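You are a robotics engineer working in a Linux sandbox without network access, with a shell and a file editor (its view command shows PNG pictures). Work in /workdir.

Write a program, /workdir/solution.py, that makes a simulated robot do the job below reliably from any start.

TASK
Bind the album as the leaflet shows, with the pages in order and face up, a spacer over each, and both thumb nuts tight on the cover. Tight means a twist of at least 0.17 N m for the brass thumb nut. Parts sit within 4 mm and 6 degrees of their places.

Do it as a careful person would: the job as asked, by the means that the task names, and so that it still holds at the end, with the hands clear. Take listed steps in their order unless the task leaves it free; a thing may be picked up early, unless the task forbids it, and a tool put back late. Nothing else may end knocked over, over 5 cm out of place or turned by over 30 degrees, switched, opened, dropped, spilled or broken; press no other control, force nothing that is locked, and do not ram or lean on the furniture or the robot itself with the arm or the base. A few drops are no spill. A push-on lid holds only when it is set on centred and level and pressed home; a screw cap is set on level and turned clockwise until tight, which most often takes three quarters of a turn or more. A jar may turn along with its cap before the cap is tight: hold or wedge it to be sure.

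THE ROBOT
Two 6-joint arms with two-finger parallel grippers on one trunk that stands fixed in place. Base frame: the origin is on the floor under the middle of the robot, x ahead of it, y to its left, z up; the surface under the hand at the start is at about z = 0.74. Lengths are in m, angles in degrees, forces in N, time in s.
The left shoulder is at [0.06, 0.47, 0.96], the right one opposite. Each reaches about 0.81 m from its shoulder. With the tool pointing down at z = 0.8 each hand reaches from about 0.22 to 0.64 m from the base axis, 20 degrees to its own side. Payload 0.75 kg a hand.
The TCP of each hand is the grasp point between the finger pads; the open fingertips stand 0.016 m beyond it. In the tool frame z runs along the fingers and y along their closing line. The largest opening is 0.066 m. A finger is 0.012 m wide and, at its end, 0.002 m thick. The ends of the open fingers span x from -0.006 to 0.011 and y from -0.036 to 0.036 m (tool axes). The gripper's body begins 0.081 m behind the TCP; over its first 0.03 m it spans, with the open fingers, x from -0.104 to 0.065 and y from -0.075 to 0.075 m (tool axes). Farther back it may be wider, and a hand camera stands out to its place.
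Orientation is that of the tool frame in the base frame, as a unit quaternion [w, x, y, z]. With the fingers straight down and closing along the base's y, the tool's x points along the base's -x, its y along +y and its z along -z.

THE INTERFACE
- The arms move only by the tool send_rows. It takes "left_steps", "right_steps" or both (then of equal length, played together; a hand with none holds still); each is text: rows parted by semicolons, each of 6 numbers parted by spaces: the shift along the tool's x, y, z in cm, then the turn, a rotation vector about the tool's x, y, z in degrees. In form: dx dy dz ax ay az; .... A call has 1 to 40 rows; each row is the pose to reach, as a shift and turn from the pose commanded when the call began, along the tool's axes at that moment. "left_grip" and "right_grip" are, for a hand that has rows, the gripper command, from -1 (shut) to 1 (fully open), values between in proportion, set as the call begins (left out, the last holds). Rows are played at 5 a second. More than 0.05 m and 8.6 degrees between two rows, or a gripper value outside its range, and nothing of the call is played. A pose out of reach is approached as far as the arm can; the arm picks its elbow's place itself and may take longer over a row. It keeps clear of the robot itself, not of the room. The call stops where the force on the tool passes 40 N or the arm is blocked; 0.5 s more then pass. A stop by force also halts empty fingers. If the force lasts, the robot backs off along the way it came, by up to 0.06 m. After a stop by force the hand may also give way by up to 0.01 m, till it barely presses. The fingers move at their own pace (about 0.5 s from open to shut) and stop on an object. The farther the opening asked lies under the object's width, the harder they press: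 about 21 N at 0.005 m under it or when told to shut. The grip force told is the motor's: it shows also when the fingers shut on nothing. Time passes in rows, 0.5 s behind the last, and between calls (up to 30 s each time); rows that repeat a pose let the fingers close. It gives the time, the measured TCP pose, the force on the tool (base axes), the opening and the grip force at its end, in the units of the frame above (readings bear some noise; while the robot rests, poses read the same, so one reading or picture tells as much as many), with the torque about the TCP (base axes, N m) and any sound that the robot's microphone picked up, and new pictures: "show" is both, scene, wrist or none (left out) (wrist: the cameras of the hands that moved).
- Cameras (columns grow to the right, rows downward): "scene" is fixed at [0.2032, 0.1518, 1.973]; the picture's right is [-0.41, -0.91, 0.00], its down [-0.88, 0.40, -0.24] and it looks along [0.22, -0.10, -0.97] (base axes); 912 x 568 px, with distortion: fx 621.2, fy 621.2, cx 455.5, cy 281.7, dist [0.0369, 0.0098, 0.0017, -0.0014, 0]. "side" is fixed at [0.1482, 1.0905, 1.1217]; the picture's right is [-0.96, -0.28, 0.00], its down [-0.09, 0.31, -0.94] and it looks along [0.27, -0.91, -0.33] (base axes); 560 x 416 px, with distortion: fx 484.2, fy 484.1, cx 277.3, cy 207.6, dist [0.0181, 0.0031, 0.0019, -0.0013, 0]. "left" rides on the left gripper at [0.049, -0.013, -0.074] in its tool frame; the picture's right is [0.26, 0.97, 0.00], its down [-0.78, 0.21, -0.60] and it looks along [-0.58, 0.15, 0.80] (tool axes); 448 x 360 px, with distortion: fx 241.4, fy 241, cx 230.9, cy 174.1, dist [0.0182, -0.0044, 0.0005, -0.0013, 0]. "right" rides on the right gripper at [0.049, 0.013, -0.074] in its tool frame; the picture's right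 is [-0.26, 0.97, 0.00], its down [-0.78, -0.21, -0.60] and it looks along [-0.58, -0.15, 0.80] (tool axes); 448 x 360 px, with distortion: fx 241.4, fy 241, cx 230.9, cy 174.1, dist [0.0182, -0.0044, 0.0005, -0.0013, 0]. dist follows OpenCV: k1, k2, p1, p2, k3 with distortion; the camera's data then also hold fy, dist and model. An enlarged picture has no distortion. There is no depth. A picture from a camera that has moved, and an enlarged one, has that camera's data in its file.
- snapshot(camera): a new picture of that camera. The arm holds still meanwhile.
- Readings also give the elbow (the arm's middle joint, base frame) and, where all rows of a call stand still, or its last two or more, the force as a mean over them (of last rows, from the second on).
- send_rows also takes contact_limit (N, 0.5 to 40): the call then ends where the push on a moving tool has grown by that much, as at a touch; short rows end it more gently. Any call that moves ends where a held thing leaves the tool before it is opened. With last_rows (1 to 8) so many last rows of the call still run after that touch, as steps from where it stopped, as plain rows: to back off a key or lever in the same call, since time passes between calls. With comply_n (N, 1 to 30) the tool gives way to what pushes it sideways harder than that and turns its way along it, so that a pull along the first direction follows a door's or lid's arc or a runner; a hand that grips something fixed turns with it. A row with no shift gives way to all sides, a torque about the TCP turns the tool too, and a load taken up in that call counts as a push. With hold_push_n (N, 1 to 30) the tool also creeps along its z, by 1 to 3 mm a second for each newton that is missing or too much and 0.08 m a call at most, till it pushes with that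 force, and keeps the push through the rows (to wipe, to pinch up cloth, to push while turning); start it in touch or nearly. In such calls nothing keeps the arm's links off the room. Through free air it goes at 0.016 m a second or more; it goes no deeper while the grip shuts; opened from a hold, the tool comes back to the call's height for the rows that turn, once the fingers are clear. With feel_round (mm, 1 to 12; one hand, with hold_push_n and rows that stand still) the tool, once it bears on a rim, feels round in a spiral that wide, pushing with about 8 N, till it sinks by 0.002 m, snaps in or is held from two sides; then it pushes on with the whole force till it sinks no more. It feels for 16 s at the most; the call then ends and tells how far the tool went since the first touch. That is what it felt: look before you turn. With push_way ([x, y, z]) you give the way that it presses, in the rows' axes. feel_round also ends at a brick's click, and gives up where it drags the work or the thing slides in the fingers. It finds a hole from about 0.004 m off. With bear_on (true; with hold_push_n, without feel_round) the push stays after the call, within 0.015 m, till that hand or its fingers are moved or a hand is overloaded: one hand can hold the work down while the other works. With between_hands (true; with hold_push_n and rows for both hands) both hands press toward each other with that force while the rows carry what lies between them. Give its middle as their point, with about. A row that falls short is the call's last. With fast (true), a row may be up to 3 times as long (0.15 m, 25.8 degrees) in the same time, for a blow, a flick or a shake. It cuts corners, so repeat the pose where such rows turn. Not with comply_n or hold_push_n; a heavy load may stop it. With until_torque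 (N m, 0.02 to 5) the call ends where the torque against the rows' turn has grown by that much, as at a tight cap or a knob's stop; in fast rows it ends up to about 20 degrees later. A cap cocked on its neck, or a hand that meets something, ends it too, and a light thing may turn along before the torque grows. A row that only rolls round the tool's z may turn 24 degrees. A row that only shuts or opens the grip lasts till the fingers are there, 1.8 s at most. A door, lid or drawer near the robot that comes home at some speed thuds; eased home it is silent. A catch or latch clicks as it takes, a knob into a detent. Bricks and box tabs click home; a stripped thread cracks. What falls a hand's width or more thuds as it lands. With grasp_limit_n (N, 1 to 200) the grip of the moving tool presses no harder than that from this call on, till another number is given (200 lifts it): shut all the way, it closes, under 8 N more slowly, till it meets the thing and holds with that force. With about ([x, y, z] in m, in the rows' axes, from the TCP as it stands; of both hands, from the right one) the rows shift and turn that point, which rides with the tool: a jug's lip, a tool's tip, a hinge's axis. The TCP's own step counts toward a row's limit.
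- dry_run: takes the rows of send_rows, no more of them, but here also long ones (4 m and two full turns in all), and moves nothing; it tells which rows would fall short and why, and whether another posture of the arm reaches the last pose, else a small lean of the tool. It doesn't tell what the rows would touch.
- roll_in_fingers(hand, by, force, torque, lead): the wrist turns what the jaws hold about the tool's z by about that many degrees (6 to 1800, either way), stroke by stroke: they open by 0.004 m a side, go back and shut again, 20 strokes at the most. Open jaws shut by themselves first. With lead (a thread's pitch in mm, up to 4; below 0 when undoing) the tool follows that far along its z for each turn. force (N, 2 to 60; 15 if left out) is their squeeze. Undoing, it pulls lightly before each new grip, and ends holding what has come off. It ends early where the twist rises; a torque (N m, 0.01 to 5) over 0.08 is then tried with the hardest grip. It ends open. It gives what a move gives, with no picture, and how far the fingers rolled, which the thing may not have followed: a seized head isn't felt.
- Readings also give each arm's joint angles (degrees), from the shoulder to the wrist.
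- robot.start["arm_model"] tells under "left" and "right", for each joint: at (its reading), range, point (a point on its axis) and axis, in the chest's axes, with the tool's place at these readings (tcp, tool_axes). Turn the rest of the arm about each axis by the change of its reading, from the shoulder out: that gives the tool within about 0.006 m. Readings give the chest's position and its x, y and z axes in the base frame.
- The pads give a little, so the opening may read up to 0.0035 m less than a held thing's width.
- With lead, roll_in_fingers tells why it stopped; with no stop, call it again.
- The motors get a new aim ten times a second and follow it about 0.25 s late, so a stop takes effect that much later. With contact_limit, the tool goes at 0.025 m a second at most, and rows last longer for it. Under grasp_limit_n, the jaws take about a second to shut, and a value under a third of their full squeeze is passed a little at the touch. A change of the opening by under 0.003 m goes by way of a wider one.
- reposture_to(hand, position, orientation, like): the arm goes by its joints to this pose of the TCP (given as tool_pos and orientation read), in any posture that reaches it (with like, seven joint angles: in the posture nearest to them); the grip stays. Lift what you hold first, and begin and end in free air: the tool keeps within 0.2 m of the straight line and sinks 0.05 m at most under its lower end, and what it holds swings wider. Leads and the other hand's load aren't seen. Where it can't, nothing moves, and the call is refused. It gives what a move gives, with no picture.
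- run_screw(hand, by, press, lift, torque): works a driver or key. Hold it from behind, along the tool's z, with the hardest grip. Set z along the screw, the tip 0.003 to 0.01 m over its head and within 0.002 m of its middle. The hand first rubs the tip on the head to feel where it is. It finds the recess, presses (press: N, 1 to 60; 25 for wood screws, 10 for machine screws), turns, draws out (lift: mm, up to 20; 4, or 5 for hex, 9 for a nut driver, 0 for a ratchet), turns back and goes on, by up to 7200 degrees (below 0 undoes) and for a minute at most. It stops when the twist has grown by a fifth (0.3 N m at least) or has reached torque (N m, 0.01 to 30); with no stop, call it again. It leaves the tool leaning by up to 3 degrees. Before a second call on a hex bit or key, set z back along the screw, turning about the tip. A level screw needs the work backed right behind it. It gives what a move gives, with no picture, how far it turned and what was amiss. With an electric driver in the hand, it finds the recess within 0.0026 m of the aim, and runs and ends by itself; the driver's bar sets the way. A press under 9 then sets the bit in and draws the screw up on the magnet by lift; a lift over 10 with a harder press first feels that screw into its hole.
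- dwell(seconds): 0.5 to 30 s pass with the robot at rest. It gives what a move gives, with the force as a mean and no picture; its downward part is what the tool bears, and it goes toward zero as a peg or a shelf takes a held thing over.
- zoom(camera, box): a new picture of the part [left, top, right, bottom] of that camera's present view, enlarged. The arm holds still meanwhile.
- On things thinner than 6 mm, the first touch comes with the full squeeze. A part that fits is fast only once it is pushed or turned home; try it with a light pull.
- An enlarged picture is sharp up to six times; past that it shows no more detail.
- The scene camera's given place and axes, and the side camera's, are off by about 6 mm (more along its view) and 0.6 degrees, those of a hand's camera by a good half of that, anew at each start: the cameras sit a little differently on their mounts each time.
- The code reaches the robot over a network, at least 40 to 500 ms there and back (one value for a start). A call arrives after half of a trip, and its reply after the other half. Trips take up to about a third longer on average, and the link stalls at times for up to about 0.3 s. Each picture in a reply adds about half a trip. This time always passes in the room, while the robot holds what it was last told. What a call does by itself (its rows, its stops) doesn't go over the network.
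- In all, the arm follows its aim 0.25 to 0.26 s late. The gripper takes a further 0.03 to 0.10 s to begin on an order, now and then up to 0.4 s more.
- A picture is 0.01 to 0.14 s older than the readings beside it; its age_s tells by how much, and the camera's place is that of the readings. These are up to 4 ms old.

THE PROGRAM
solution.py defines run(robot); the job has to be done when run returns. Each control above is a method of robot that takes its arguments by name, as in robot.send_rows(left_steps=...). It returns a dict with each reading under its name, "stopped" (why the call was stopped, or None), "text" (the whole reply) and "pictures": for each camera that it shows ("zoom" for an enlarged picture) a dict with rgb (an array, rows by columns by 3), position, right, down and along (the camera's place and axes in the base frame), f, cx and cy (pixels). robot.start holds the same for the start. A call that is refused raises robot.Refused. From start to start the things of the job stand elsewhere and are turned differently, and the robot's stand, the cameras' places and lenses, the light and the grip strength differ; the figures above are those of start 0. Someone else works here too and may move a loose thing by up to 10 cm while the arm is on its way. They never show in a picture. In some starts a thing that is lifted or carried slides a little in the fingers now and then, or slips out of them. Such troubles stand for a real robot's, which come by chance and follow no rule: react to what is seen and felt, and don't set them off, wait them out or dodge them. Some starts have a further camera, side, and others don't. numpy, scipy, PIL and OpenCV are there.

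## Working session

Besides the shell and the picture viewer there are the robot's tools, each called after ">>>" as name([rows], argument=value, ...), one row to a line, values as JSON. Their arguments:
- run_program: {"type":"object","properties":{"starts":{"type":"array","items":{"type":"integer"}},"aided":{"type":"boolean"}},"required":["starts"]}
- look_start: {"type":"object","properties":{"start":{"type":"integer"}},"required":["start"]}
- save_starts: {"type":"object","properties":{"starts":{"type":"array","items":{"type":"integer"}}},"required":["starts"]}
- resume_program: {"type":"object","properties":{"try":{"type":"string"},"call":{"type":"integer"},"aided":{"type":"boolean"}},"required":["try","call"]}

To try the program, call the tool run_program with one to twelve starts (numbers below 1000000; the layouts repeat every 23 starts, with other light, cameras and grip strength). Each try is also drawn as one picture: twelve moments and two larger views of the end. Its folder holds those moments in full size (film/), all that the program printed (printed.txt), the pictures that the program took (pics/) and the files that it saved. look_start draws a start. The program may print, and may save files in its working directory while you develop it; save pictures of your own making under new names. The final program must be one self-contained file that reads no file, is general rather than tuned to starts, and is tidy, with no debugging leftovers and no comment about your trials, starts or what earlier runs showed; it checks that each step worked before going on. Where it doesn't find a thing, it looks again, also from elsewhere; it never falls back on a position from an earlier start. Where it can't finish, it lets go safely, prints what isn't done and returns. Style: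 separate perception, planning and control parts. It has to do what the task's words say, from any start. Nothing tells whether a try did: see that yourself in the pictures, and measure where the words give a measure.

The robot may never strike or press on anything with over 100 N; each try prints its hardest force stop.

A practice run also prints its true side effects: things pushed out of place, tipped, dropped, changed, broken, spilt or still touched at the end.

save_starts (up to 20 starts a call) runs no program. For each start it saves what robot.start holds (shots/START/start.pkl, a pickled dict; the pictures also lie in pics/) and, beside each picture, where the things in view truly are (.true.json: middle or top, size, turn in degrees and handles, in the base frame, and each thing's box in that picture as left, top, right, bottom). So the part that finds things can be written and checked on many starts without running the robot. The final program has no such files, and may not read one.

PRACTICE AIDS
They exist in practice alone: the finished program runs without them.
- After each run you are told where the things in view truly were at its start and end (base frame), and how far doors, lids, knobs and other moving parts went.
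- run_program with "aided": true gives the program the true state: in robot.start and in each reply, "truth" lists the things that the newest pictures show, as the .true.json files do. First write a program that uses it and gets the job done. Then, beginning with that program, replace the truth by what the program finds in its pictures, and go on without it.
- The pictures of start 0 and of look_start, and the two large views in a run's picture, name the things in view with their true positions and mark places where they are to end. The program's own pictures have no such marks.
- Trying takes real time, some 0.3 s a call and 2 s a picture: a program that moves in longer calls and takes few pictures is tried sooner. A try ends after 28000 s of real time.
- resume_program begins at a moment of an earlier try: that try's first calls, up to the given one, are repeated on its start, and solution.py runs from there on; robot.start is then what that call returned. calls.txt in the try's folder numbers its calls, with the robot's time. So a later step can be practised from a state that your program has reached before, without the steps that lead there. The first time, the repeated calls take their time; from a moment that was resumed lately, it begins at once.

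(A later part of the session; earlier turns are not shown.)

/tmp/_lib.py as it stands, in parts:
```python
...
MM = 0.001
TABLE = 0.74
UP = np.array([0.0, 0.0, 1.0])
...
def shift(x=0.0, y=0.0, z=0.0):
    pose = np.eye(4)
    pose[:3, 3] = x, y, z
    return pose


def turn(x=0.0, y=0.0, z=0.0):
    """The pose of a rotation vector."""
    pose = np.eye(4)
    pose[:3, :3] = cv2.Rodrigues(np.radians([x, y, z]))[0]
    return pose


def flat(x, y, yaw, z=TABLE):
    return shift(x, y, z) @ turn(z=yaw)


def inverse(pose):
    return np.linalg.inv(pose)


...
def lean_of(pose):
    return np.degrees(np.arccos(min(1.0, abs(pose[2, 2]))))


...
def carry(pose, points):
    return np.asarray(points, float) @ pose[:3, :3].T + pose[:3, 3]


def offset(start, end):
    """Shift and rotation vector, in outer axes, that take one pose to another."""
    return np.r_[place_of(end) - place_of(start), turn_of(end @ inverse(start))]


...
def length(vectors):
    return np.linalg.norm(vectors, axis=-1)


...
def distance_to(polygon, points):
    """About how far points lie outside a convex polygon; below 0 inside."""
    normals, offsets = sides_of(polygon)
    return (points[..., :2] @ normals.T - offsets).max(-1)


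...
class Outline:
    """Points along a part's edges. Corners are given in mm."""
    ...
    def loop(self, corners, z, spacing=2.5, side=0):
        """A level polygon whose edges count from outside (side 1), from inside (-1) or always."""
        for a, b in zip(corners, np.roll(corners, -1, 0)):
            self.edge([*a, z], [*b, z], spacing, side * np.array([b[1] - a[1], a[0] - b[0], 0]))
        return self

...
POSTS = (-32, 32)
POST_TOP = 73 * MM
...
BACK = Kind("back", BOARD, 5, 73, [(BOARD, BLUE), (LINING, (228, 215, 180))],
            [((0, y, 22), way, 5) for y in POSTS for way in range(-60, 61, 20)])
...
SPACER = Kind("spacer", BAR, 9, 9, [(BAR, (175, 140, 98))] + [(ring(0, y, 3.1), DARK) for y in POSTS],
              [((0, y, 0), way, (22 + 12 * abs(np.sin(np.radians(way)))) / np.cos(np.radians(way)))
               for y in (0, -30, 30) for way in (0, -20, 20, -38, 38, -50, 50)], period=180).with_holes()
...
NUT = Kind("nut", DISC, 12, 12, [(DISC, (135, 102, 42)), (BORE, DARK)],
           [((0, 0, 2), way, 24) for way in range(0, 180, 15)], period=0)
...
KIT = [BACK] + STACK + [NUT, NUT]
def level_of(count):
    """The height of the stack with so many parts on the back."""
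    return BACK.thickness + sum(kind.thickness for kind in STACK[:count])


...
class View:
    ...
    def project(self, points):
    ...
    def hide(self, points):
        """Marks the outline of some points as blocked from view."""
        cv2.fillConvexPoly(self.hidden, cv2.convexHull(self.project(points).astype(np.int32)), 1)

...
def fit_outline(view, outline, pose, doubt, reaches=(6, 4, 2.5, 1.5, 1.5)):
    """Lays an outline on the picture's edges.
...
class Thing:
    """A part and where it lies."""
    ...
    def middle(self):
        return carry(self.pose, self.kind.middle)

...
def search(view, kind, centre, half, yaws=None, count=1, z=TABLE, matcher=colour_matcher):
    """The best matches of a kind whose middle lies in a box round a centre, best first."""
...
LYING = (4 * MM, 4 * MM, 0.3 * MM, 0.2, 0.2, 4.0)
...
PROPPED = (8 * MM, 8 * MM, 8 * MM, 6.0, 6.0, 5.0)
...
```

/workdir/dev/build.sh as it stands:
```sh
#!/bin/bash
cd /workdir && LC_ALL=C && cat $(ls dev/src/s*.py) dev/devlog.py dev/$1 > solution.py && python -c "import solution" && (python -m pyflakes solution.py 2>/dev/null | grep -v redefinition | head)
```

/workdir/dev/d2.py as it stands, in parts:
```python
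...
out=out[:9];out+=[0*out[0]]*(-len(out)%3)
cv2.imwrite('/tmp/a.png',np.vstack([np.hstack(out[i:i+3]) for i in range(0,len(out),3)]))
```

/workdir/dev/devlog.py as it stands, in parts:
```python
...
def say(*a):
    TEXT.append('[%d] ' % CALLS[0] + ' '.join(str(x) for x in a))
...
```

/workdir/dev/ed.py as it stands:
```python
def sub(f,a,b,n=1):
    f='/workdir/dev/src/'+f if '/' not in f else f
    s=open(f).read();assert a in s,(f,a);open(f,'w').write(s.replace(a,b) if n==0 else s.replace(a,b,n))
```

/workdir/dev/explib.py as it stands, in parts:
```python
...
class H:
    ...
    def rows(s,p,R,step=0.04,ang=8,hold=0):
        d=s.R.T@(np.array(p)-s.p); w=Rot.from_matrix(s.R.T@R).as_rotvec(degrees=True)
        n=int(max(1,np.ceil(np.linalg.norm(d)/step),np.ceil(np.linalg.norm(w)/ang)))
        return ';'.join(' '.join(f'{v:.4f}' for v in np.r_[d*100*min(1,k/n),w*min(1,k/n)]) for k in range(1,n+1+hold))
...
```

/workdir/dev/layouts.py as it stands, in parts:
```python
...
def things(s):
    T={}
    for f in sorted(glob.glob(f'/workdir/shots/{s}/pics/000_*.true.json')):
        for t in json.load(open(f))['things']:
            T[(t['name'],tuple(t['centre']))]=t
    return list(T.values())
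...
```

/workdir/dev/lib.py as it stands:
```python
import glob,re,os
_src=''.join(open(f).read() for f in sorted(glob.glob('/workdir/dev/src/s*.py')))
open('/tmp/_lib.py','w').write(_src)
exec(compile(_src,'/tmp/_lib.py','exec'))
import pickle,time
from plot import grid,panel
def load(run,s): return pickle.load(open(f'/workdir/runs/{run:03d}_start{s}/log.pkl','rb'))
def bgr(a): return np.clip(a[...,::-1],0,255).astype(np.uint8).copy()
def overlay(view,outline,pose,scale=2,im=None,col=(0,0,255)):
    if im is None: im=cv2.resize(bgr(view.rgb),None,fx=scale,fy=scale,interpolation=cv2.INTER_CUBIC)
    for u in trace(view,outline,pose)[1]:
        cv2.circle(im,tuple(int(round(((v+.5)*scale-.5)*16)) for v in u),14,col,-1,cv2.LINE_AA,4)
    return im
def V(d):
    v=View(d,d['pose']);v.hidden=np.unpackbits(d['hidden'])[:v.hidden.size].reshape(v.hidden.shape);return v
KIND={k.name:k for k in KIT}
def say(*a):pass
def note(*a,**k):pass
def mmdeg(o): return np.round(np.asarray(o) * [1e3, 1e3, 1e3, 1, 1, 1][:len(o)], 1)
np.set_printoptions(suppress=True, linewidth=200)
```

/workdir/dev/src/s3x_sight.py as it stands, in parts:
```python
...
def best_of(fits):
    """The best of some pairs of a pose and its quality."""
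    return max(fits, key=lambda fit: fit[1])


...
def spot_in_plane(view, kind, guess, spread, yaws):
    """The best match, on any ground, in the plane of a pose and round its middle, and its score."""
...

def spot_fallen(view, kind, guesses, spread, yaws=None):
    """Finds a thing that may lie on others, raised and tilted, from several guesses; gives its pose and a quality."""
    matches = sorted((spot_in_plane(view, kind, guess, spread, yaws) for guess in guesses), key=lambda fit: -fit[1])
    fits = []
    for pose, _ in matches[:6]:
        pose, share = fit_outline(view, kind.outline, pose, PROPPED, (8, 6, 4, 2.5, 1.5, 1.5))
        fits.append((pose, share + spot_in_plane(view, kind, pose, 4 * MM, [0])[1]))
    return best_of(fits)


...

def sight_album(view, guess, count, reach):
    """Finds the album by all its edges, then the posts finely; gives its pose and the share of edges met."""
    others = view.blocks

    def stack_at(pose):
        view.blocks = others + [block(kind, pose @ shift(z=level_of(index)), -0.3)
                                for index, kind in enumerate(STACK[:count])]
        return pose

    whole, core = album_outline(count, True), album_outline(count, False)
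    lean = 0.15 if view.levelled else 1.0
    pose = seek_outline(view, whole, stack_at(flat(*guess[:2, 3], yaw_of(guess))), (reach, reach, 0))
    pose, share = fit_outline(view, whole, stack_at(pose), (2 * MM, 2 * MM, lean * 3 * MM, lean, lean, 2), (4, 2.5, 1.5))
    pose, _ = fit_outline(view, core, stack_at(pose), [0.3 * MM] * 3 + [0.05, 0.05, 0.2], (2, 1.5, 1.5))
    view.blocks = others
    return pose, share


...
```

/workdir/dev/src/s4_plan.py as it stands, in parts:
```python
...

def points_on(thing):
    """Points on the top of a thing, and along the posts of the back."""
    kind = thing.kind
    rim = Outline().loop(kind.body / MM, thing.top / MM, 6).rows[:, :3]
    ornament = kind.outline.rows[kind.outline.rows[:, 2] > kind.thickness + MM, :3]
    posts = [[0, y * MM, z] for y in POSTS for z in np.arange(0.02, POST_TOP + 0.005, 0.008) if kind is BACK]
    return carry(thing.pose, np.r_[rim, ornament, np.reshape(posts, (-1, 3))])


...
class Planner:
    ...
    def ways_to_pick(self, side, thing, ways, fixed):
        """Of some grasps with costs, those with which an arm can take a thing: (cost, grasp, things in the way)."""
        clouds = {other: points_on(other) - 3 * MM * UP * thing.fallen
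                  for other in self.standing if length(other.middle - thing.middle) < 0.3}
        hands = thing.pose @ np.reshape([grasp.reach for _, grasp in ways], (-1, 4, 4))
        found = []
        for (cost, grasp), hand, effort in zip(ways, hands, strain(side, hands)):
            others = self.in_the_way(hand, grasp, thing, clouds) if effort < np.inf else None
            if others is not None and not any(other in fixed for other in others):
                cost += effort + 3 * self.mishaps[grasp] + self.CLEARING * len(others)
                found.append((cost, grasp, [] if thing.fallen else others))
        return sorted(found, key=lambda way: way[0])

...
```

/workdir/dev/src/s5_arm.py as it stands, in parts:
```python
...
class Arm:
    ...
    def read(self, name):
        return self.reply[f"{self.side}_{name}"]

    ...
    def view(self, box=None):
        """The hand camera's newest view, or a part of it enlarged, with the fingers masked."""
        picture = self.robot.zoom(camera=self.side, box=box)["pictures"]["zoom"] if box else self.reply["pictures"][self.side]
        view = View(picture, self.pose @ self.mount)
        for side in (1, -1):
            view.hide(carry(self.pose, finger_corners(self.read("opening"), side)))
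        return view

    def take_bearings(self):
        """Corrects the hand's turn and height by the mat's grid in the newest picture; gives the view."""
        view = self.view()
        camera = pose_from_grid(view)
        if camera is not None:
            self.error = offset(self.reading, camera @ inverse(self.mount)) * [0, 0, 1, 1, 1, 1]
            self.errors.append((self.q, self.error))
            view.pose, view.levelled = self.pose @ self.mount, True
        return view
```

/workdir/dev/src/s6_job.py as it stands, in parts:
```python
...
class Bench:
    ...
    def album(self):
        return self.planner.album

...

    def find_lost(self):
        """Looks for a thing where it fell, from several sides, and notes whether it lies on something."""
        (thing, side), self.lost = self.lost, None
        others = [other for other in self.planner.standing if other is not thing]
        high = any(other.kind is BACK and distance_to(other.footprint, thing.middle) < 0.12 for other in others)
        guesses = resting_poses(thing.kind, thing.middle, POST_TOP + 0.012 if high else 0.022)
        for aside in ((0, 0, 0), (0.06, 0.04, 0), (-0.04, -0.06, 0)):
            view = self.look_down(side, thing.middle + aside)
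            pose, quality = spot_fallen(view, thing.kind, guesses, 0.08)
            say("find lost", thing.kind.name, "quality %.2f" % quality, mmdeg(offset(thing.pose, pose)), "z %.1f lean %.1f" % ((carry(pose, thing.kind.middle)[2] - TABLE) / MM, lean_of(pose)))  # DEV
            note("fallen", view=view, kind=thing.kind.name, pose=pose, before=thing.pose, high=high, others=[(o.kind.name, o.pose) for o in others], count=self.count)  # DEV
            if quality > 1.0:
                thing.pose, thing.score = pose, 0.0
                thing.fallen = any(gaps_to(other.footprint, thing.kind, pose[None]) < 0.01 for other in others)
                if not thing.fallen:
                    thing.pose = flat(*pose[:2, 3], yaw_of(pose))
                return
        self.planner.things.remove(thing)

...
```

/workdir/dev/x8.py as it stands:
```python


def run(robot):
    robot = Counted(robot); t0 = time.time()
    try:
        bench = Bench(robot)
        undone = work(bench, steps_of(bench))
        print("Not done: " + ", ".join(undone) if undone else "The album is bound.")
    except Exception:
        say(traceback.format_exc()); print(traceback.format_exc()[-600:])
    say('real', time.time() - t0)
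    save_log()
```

```bash
cd /workdir; for d in runs/040_*; do echo == $d; grep -h "DROP\|find lost\|RESCUE\|TROUBLE\|Error\|Traceback" $d/say.txt | cut -c1-150; done
```

```text
== runs/040_start0
[13] TROUBLE setting out the back the right arm was stopped in row 7 (right hand): the held thing left the tool; the commanded pose is now the measure
[18] find lost cover quality 1.74 [  2.5  18.5 -52.1   0.5  -0.7  -0. ] z -1.8 lean 0.7
[112] DROP nut on back
[119] find lost nut quality 1.57 [  1.8  -1.8 -91.   -6.3   2.1  42.6] z 1.9 lean 6.7
[121] RESCUE nut right 0
[122] RESCUE nut right 0
[123] RESCUE nut right 0
[124] RESCUE nut right 0
[125] RESCUE nut right 10
[127] RESCUE nut right 0
[128] RESCUE nut right -10
[129] RESCUE nut right 0
[131] RESCUE nut right 10
[133] RESCUE nut right 18
[151] DROP nut on purple page
[158] find lost nut quality 1.73 [  6.2  -2.8 -55.3   0.4 -16.5 -48.8] z -8.2 lean 15.6
[160] RESCUE nut left -40
[161] RESCUE nut left 0
== runs/040_start19
[198] DROP pink page on yellow page
[205] find lost pink page quality 1.56 [  0.6  -1.  -42.9   5.7  -0.4  -0.8] z 7.8 lean 5.5
[207] RESCUE pink page left 0
[226] DROP nut on yellow page
[233] find lost nut quality 1.64 [-18.3 -11.5 -54.1 -16.8   3.1 144.5] z -5.4 lean 13.3
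[235] RESCUE nut left -18
[236] RESCUE nut left -18
[237] RESCUE nut left 18
[239] RESCUE nut left 18
[240] RESCUE nut left 18
[241] RESCUE nut left 18
[242] RESCUE nut left 18
[243] RESCUE nut left 18
[244] RESCUE nut left 18
[245] RESCUE nut left 18
[246] RESCUE nut left 26
== runs/040_start2
[114] DROP nut on pink page
[121] find lost nut quality 1.69 [  -0.6    1.   -46.8  -16.2   -0.2 -152.2] z 0.8 lean 11.8
[123] RESCUE nut left 0
[124] RESCUE nut left -18
[125] RESCUE nut left 0
[126] RESCUE nut left 0
[127] RESCUE nut left 10
[128] RESCUE nut left 10
[129] RESCUE nut left 10
[130] RESCUE nut left 10
[132] RESCUE nut left 26
[133] RESCUE nut left 0
[134] RESCUE nut left 0
[136] RESCUE nut left 0
[137] RESCUE nut left 0
== runs/040_start21
[194] DROP cover on back
[201] find lost cover quality 1.74 [ -3.2   4.7 -63.7   4.6 -10.4   0.7] z 17.7 lean 11.2
[203] RESCUE cover right 10
[220] DROP pink page on purple page
[227] find lost pink page quality 1.72 [  1.7   6.7 -46.9  -0.2  -1.3   2.3] z 2.5 lean 1.4
[229] RESCUE pink page left 0
[247] DROP spacer on back
[254] find lost spacer quality 1.72 [  2.6   5.9 -77.5  36.1  -0.3 172.6] z 15.7 lean 23.3
[256] RESCUE spacer right 0
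[273] DROP purple page on spacer
[281] find lost purple page quality 1.62 [  8.1   0.5 -38.9  -3.2   2.7   1.3] z 7.9 lean 4.2
[283] RESCUE purple page right -26
[302] DROP spacer on pink page
[309] find lost spacer quality 1.50 [ -4.3   4.3 -30.6 -16.1  -4.   -1.9] z 17.2 lean 16.6
[311] RESCUE spacer left 0
[312] RESCUE spacer left 0
[330] DROP yellow page on pink page
[337] find lost yellow page quality 1.72 [  1.3   1.5 -40.5  -7.9  -5.    0.4] z 9.4 lean 9.1
[339] RESCUE yellow page left 0
[356] DROP spacer on back
[363] find lost spacer quality 1.60 [  19.3   15.6  -64.7   -1.2    2.5 -161.2] z 27.7 lean 2.2
== runs/040_start4
[162] DROP pink page on spacer
[170] find lost pink page quality 1.75 [ -3.3  -3.4 -36.4   0.9  -1.5   0.6] z 11.9 lean 1.8
[172] RESCUE pink page left 0
[191] DROP purple page on pink page
[199] find lost purple page quality 1.58 [ -2.   -3.3 -46.2  -5.2   3.   -0.4] z 10.1 lean 6.1
[201] RESCUE purple page right 0
[219] DROP cover on back
[226] find lost cover quality 1.81 [  3.1  -6.9 -68.2   6.9  -7.1   2.5] z 25.4 lean 9.8
[228] RESCUE cover right 0
[245] DROP cover on back
[252] find lost cover quality 1.75 [ -0.3   0.1 -83.5   4.3   3.9  -0.1] z 11.0 lean 6.1
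[260] DROP purple page on back
[267] find lost purple page quality 1.56 [  6.9  -0.9 -15.5  12.4  27.8  -0.8] z 41.7 lean 30.5
[269] RESCUE purple page right 0
[286] DROP spacer on back
[293] find lost spacer quality 1.60 [ -6.6   2.4 -74.  -32.4  -1.3 173.1] z 19.7 lean 21.3
[295] RESCUE spacer right 18
[312] DROP yellow page on pink page
[319] find lost yellow page quality 1.72 [ -4.1  -3.3 -49.2  -0.    0.9  -1.2] z 2.4 lean 1.0
[321] RESCUE yellow page right -26
[340] DROP nut on pink page
[348] find lost nut quality 1.67 [ -3.3  -2.3 -53.4  -3.4  -6.6  91.5] z -4.2 lean 6.7
== runs/040_start6
[156] DROP spacer on back
[163] find lost spacer quality 1.59 [   6.9   -0.3  -79.5   25.1    2.1 -177.6] z 14.6 lean 16.3
[171] DROP pink page on nut
[178] find lost pink page quality 1.76 [ -2.3  -2.3 -44.9   5.7  -4.    0.5] z 12.2 lean 6.8
[180] RESCUE pink page left -10
[183] TROUBLE the pink page does not lie as it seemed
[188] find lost pink page quality 1.77 [ 0.5 -2.   1.7  0.1 -1.   0. ] z 12.4 lean 6.8
[190] RESCUE pink page left -10
[208] DROP nut on purple page
[215] find lost nut quality 1.80 [  8.1   1.6 -57.4 -15.9 -16.4 157.7] z -7.1 lean 16.2
[217] RESCUE nut left 10
[218] RESCUE nut left 10
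[219] RESCUE nut left 26
[220] RESCUE nut left 18
[226] TROUBLE the left arm was stopped in row 9 (left hand): the held thing left the tool; the commanded pose is now the measured one
[231] find lost nut quality 1.67 [-47.3  99.5 -22.8  -1.3  27.3  10.4] z 15.1 lean 8.0
[233] RESCUE nut left 0
[234] RESCUE nut left 10
[235] RESCUE nut left 0
[236] RESCUE nut left 18
[237] RESCUE nut left 10
```

```bash
cd /workdir/dev; cat > f3.py <<'E'
"""f3.py run:start:call ... : 'fallen' and 'look' views, cropped round the thing"""
from lib import *
import sys
out=[]
for a in sys.argv[1:]:
    run,s,c=map(int,a.split(':'));n=0;truth=None
    for tag,d in load(run,s):
        if tag=='call': n+=1;truth=d['reply'].get('truth') or truth;continue
        if n==c and tag in('fallen','look'):
            v=V(d['view']);k=KIND[d['kind']];m=carry(d['pose'],k.middle);u=v.project(m);r=int(1.6*(k.radius+.012)*241/length(v.eye-m));sc=200/r
            im=overlay(v,k.outline,d['pose'],sc);im=cv2.getRectSubPix(im,(400,400),tuple(map(float,u*sc)))
            t=min((t for t in truth if k.name.split()[0] in t['name']),key=lambda t:length(np.array(t['centre'])-m))
            cv2.putText(im,f"{s}:{c} z{t['centre'][2]} t{t.get('tilt')}",(5,20),0,.6,(0,255,255),2);out.append(im)
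out+=[0*out[0]]*(-len(out)%4)
cv2.imwrite('/tmp/a.png',np.vstack([np.hstack(out[i:i+4]) for i in range(0,len(out),4)]))
E
python f3.py 40:0:119 40:0:122 40:0:158 40:19:233 40:19:240 40:2:121 40:2:126 40:4:348 40:6:215 40:6:231 40:6:163 40:6:183
```

```text
(no output)
```

View /tmp/a.png

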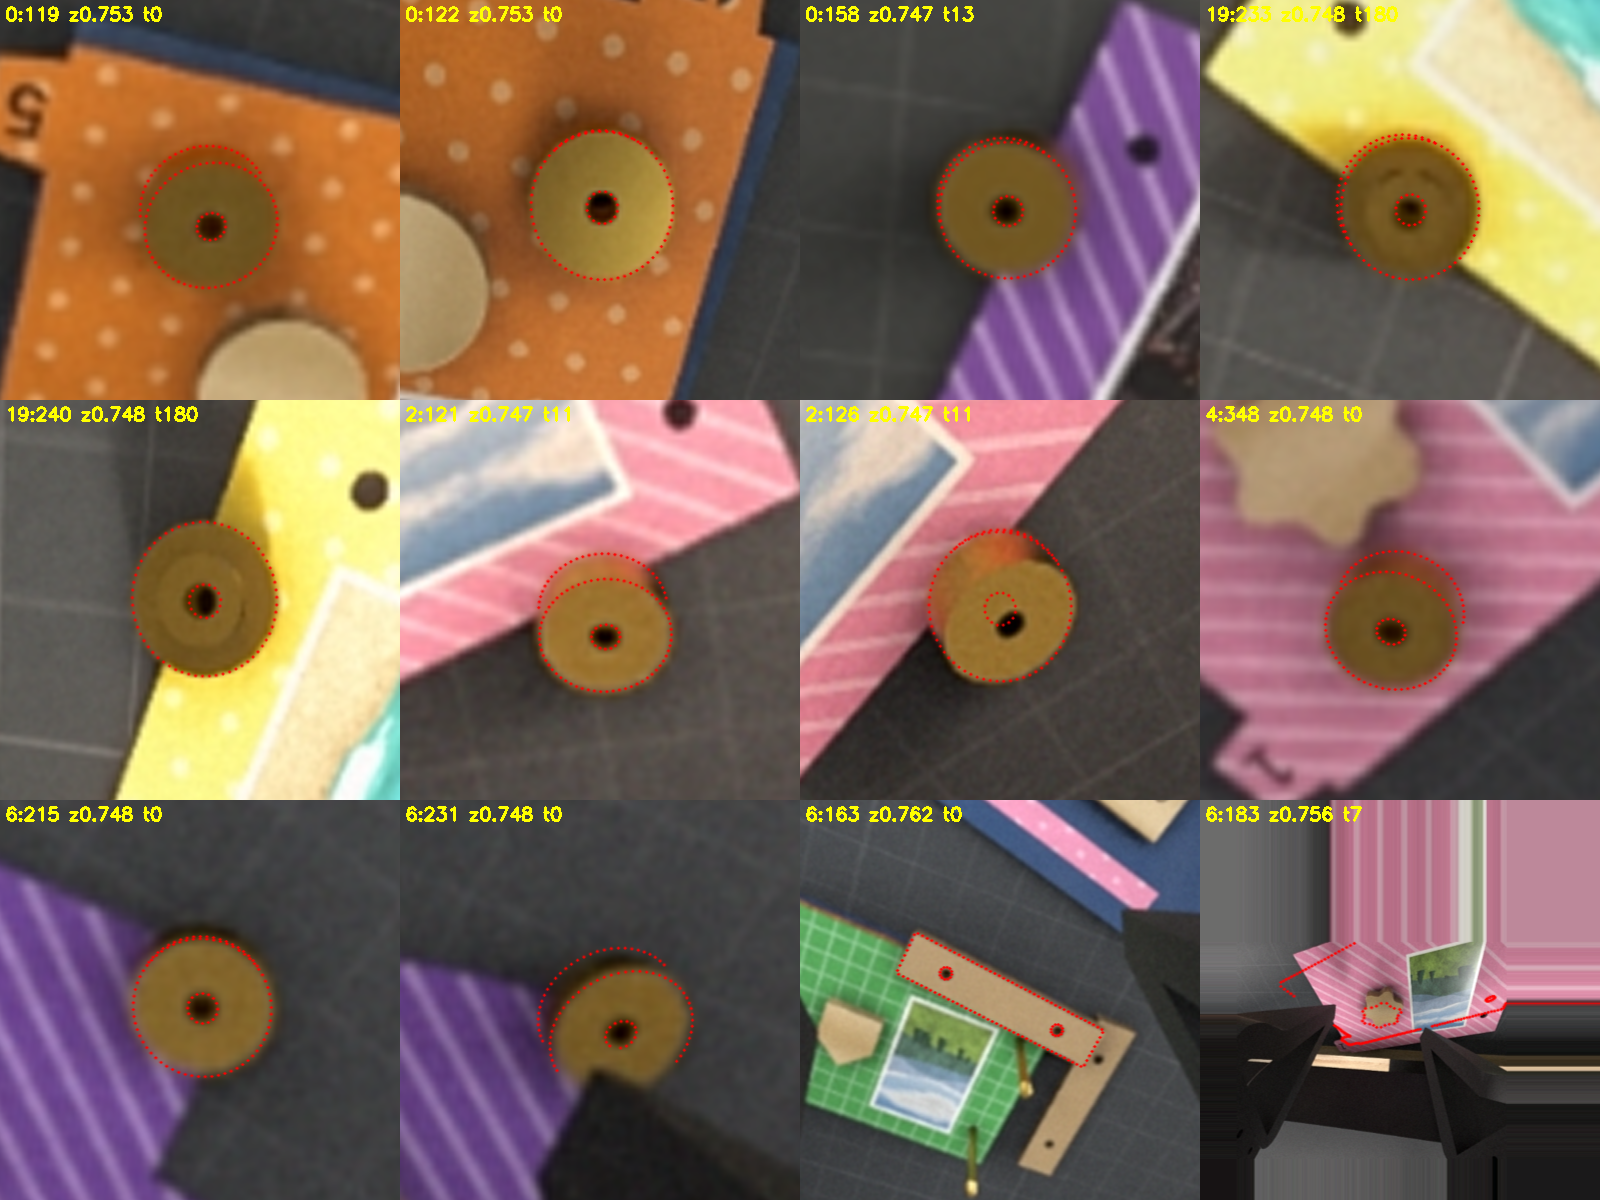

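```bash
cd /workdir/dev; grep -h "^\[18[0-3]\]" ../runs/040_start6/say.txt | cut -c1-200;  grep -h "^\[25[2-9]\]" ../runs/040_start4/say.txt | cut -c1-200; cat > /tmp/t.py <<'E'
import sys;sys.path.insert(0,'/workdir/dev')
from lib import *
n=0;out=[]
for tag,d in load(40,6):
    if tag=='call': n+=1;continue
    if n in(181,182,183) and tag=='look':
        v=V(d['view']);k=KIND[d['kind']]
        im=overlay(v,k.outline,d['before'],1.2,col=(255,0,0));out.append(overlay(v,k.outline,d['pose'],1.2,im))
n=0
for tag,d in load(40,4):
    if tag=='call': n+=1;continue
    if n in(252,) and tag=='fallen':
        v=V(d['view']);k=KIND[d['kind']];out.append(overlay(v,k.outline,d['pose'],1.2))
out+=[0*out[0]]*(-len(out)%2)
cv2.imwrite('/tmp/a.png',np.vstack([np.hstack(out[i:i+2]) for i in range(0,len(out),2)]))
E
python /tmp/t.py
```

```text
[180] map album 0.68 [-0.1  0.5  0.   0.   0.  -0.8]
[180] map 10 of 10 [('spacer', 0.0), ('pink page', 0.0)]
[180] RESCUE pink page left -10
[182] look left pink page grid True quality 1.67 moved [-0.9  2.2 -1.5 -0.1  1.  -0.1] err [-0.8 -1.7 -2.5 -0.4]
[183] look left pink page grid True quality 0.61 moved [11.3  3.   6.2 -4.1  1.5 13.9] err [ -7.  -10.4  19.3   5.9]
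[183] TROUBLE the pink page does not lie as it seemed
[252] find lost cover quality 1.75 [ -0.3   0.1 -83.5   4.3   3.9  -0.1] z 11.0 lean 6.1
[254] map album 0.31 [-1.2  1.1  0.   0.   0.  -0.4]
[254] map 9 of 9 [('cover', 0.0)]
[255] look right purple page grid True quality 1.56 moved [ 3.5 -4.7 -0.  -0.  -0.1 -0.1] err [-0.9 -0.7  0.9  2.6]
[256] look right purple page grid True quality 1.60 moved [-0.1  0.   0.1 -0.  -0.  -0. ] err [-1.  -0.6  0.9  2.7]
[258] grasp off [ 1.2  0.1  1.5 -0.  -0.5 -0.1]
[259] closed 0.033 33.0 off [-0.3  0.3  0.3  0.1 -0.1  0.1]
```

View /tmp/a.png

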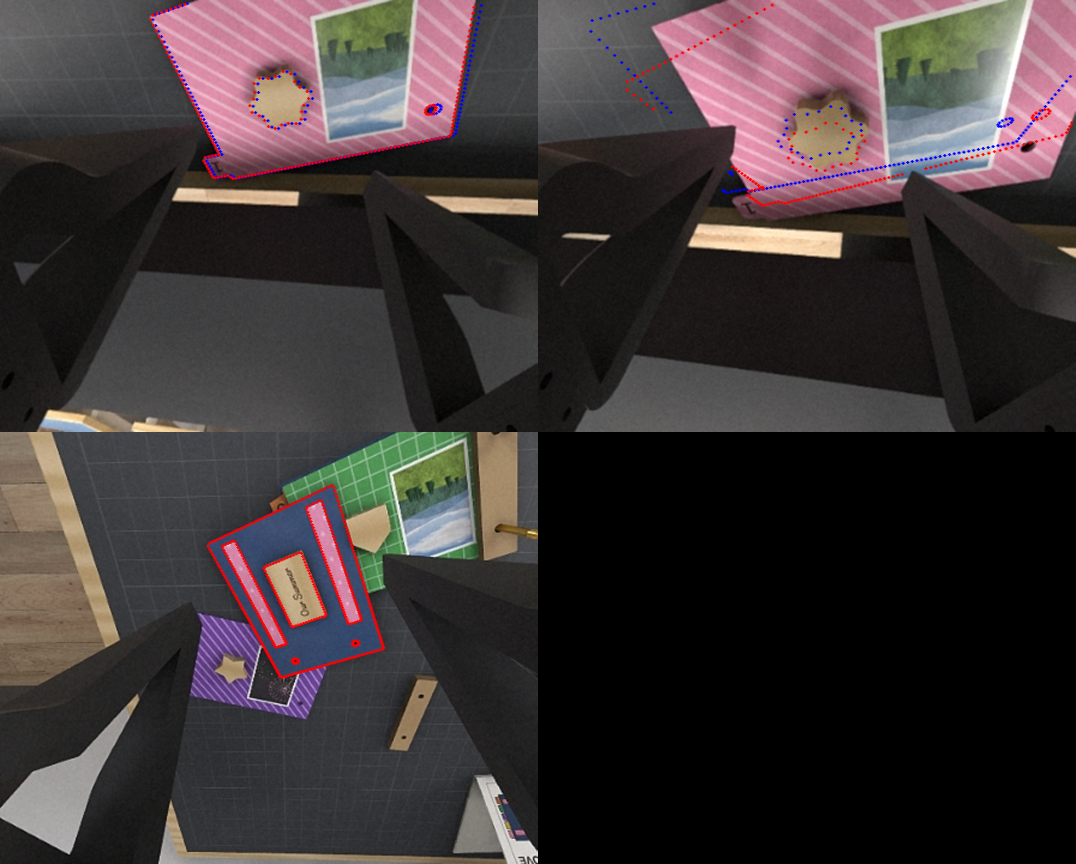

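```bash
cd /workdir/dev; cat > /tmp/t.py <<'E'
import re,glob,numpy as np
np.set_printoptions(suppress=True,linewidth=200,precision=1)
D=[];A=[]
for f in sorted(glob.glob('../runs/03[579]_*/say.txt')+glob.glob('../runs/040_*/say.txt')):
    last={}
    for l in open(f):
        m=re.search(r'look (\w+) .* grid True .* err \[([^\]]*)\]',l)
        if m:
            e=np.array(list(map(float,m.group(2).split())));A.append(e)
            if m.group(1) in last: D.append((abs(e[0]-last[m.group(1)][0]),np.linalg.norm(e[1:]-last[m.group(1)][1:]),f[8:-8],l[:6]))
            last[m.group(1)]=e
A=np.array(A);print(len(A),np.sort(np.linalg.norm(A[:,1:],axis=1))[-12:],np.sort(abs(A[:,0]))[-8:])
for d in sorted(D,key=lambda d:-d[1])[:10]: print(d)
print(sorted(round(d[0],1) for d in D)[-10:])
E
python /tmp/t.py; grep -h "grid False" ../runs/03[579]_*/say.txt ../runs/040*/say.txt | wc -l;  grep -h "post False" ../runs/03[579]_*/say.txt | wc -l
```

```text
959 [ 8.3  8.7  8.9  9.5  9.7 10.1 10.3 10.4 10.6 10.8 11.1 22.7] [6.7 6.8 6.9 6.9 6.9 7.  7.1 7.4]
(np.float64(8.3), np.float64(25.502352832630955), '040_start6', '[191] ')
(np.float64(6.2), np.float64(24.30267474991179), '040_start6', '[183] ')
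(np.float64(2.5), np.float64(7.312318373812782), '037_start5', '[294] ')
(np.float64(0.7000000000000001), np.float64(5.340411969127476), '040_start6', '[218] ')
(np.float64(0.8), np.float64(5.016971197844373), '039_start10', '[258] ')
(np.float64(2.9), np.float64(4.969909455915671), '039_start10', '[187] ')
(np.float64(0.30000000000000004), np.float64(4.831148931672464), '037_start6', '[213] ')
(np.float64(3.3), np.float64(4.6303347611160905), '039_start10', '[139] ')
(np.float64(1.4000000000000001), np.float64(4.402272140611028), '039_start10', '[175] ')
(np.float64(1.5), np.float64(4.305810028322197), '039_start10', '[326] ')
[np.float64(6.1), np.float64(6.2), np.float64(6.5), np.float64(6.6), np.float64(6.7), np.float64(6.7), np.float64(6.8), np.float64(7.4), np.float64(7.5), np.float64(8.3)]
6
0
```

```bash
cd /workdir/dev; grep -h "^\[2[89][0-9]\] look" ../runs/037_start5/say.txt | cut -c1-160; cat > /tmp/e.py <<'E'
import sys;sys.path.insert(0,'/workdir/dev')
from ed import sub
s=open('/workdir/dev/src/s3x_sight.py').read()
a=s.index('def spot_fallen(');b=s.index('def sight_album(')
s=s[:a]+'''def unrolled(spacer):
    """A spacer's pose without the roll about its length, which its outline hardly shows."""
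    top = shift(z=SPACER.thickness)
    return spacer @ top @ turn(y=np.degrees(np.arctan2(spacer[2, 0], spacer[2, 2]))) @ inverse(top)


def spot_fallen(view, kind, guesses, spread, yaws=None):
    """Finds a thing that may lie on others, raised and tilted, from several guesses; gives its pose and a quality."""
    matches = [spot_in_plane(view, kind, guess, spread, yaws) for guess in guesses]
    fits = []
    for pose, _ in sorted(matches, key=lambda match: lean_of(match[0]) / 300 - match[1])[:6]:
        for reaches in ((8, 6, 4), (2.5, 1.5, 1.5)):
            pose, share = fit_outline(view, kind.outline, pose, LYING if kind is NUT else PROPPED, reaches)
            pose = unrolled(pose) if kind is SPACER else pose
        fits.append((pose, share + spot_in_plane(view, kind, pose, 4 * MM, [0])[1]))
    return best_of(fits)


def resting_poses(kind, middle, others):
    """Ways in which a part may have come to lie near a point, among or on other things."""
    others = [other for other in others if distance_to(other.footprint, middle) < 0.12]
    if kind is NUT:
        return [flat(*middle[:2], 0, TABLE + z) for z in {0.0} | {other.top for other in others if other.kind.radius > 0.06}]
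    highest = POST_TOP + 0.012 if any(other.kind is BACK for other in others) else 0.022
    leans = [(lean * np.cos(way), lean * np.sin(way)) for lean, count in ((0, 1), (14, 6), (28, 8))
             for way in np.arange(count) * 2 * np.pi / count]
    return [shift(*middle[:2], TABLE + z) @ turn(*lean) @ shift(*-kind.middle)
            for z in np.arange(0.004, highest, 0.016) for lean in leans
            if np.sin(np.radians(np.hypot(*lean))) * 0.5 * kind.radius < z + 0.006]


'''+s[b:]
open('/workdir/dev/src/s3x_sight.py','w').write(s)
sub('s6_job.py','''        high = any(other.kind is BACK and distance_to(other.footprint, thing.middle) < 0.12 for other in others)
        guesses = resting_poses(thing.kind, thing.middle, POST_TOP + 0.012 if high else 0.022)
''','''        guesses = resting_poses(thing.kind, thing.middle, others)
''')
sub('s6_job.py','high=high, others=[(o.kind.name, o.pose) for o in others]','others=[(o.kind.name, o.pose, o.top) for o in others]')
sub('s4_plan.py','''def points_on(thing):
    """Points on the top of a thing, and along the posts of the back."""
    kind = thing.kind
    rim = Outline().loop(kind.body / MM, thing.top / MM, 6).rows[:, :3]
''','''def points_on(thing, sunk=0.0):
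    """Points on the rim of a thing, sunk by some depth, on its ornament and along the posts of the back."""
    kind = thing.kind
    rim = Outline().loop(kind.body / MM, (thing.top - sunk) / MM, 6).rows[:, :3]
''')
sub('s4_plan.py','points_on(other) - 3 * MM * UP * thing.fallen','points_on(other, 12 * MM * thing.fallen)')
sub('s5_arm.py','''        if camera is not None:
            self.error = offset(self.reading, camera @ inverse(self.mount)) * [0, 0, 1, 1, 1, 1]
''','''        if camera is not None and length(offset(view.pose, camera)[3:]) < (8 if self.errors else 14):
            self.error = offset(self.reading, camera @ inverse(self.mount)) * [0, 0, 1, 1, 1, 1]
''')
E
python /tmp/e.py; cat > f4.py <<'E'
# refit all logged 'fallen' views; compare with the truth
from lib import *
import sys
for f in sorted(sum((glob.glob(f'../runs/{int(r):03d}_*/log.pkl') for r in sys.argv[1:]),[])):
    n=0;truth=None
    for tag,d in pickle.load(open(f,'rb')):
        if tag=='call': n+=1;truth=d['reply'].get('truth') or truth;continue
        if tag=='fallen':
            v=V(d['view']);k=KIND[d['kind']]
            if k.radius>.06 and os.environ.get('SMALL'): continue
            others=[Thing(KIND[o[0]],o[1]) for o in d['others']]
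            others[-1].top=level_of(d['count']) if others[-1].kind is BACK else others[-1].top
            p,q=spot_fallen(v,k,resting_poses(k,carry(d['before'],k.middle),others),.08)
            m=carry(p,k.middle+k.height/2*UP)
            t=min((t for t in truth if k.name.split()[0] in t['name']),key=lambda t:length(np.array(t['centre'])-m))
            print(f[8:-8],n,k.name,'q %.2f'%q,np.round((m-t['centre'])*1e3),'lean %.0f'%lean_of(p),t.get('tilt'))
E
SMALL=1 python f4.py 40
```

```text
[294] look left pink page grid True quality 1.87 moved [ 7.9  8.7 -0.1 -0.  -0.1 -0.1] err [-1.1 -7.8 -0.2  6.8]
[295] look left pink page grid True quality 1.69 moved [ 0.5 -0.7 -0.1  0.1  0.   0.1] err [-2.2 -7.5 -0.6  6.8]
040_start0 119 nut q 1.56 [ 5. -1. -7.] lean 0 0
040_start0 158 nut q 1.64 [ 1. -1. -1.] lean 0 13
040_start19 233 nut q 1.45 [ 0. -3. -2.] lean 0 180
040_start2 121 nut q 1.47 [3. 3. 1.] lean 0 11
040_start21 254 spacer q 1.70 [-0.  0.  1.] lean 1 0
040_start21 309 spacer q 1.49 [ 2. -2.  2.] lean 3 2
040_start21 363 spacer q 1.64 [ 1. -2.  0.] lean 0 180
040_start4 293 spacer q 1.60 [0. 1. 0.] lean 16 19
040_start4 348 nut q 1.68 [-3.  4. -2.] lean 0 0
040_start6 163 spacer q 1.60 [ 6.  2. -3.] lean 5 0
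040_start6 215 nut q 1.73 [ 3. -7. -2.] lean 0 0
040_start6 231 nut q 0.66 [ 58. -37.   0.] lean 0 0
```

```bash
cd /workdir/dev; cat > /tmp/e.py <<'E'
import sys;sys.path.insert(0,'/workdir/dev')
from ed import sub
sub('s5_arm.py','< (8 if self.errors else 14):','< 12:')
sub('s6_job.py','''            pose, quality = spot_fallen(view, thing.kind, guesses, 0.08)
''','''            for twin in self.twins_of(thing):
                view.hide(carry(twin, np.c_[1.2 * thing.kind.body, np.full(len(thing.kind.body), thing.top)]))
            pose, quality = spot_fallen(view, thing.kind, guesses, 0.12)
''')
sub('s6_job.py','''    def find_lost(self):''','''    def twins_of(self, thing):
        """The poses of the other parts that look like a thing, on the table or on the posts."""
        poses = [other.pose for other in self.planner.things if other.kind is thing.kind and other is not thing]
        if self.album and thing.kind is NUT:
            poses += [self.album.pose @ shift(0, y * MM, self.album.top) for y in POSTS]
        if thing.kind is KIT[self.count] is SPACER:
            poses.append(self.album.pose @ shift(z=self.album.top - thing.top))
        return poses

    def find_lost(self):''')
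E
python /tmp/e.py; ./build.sh x8.py
```

```text
(no output)
```

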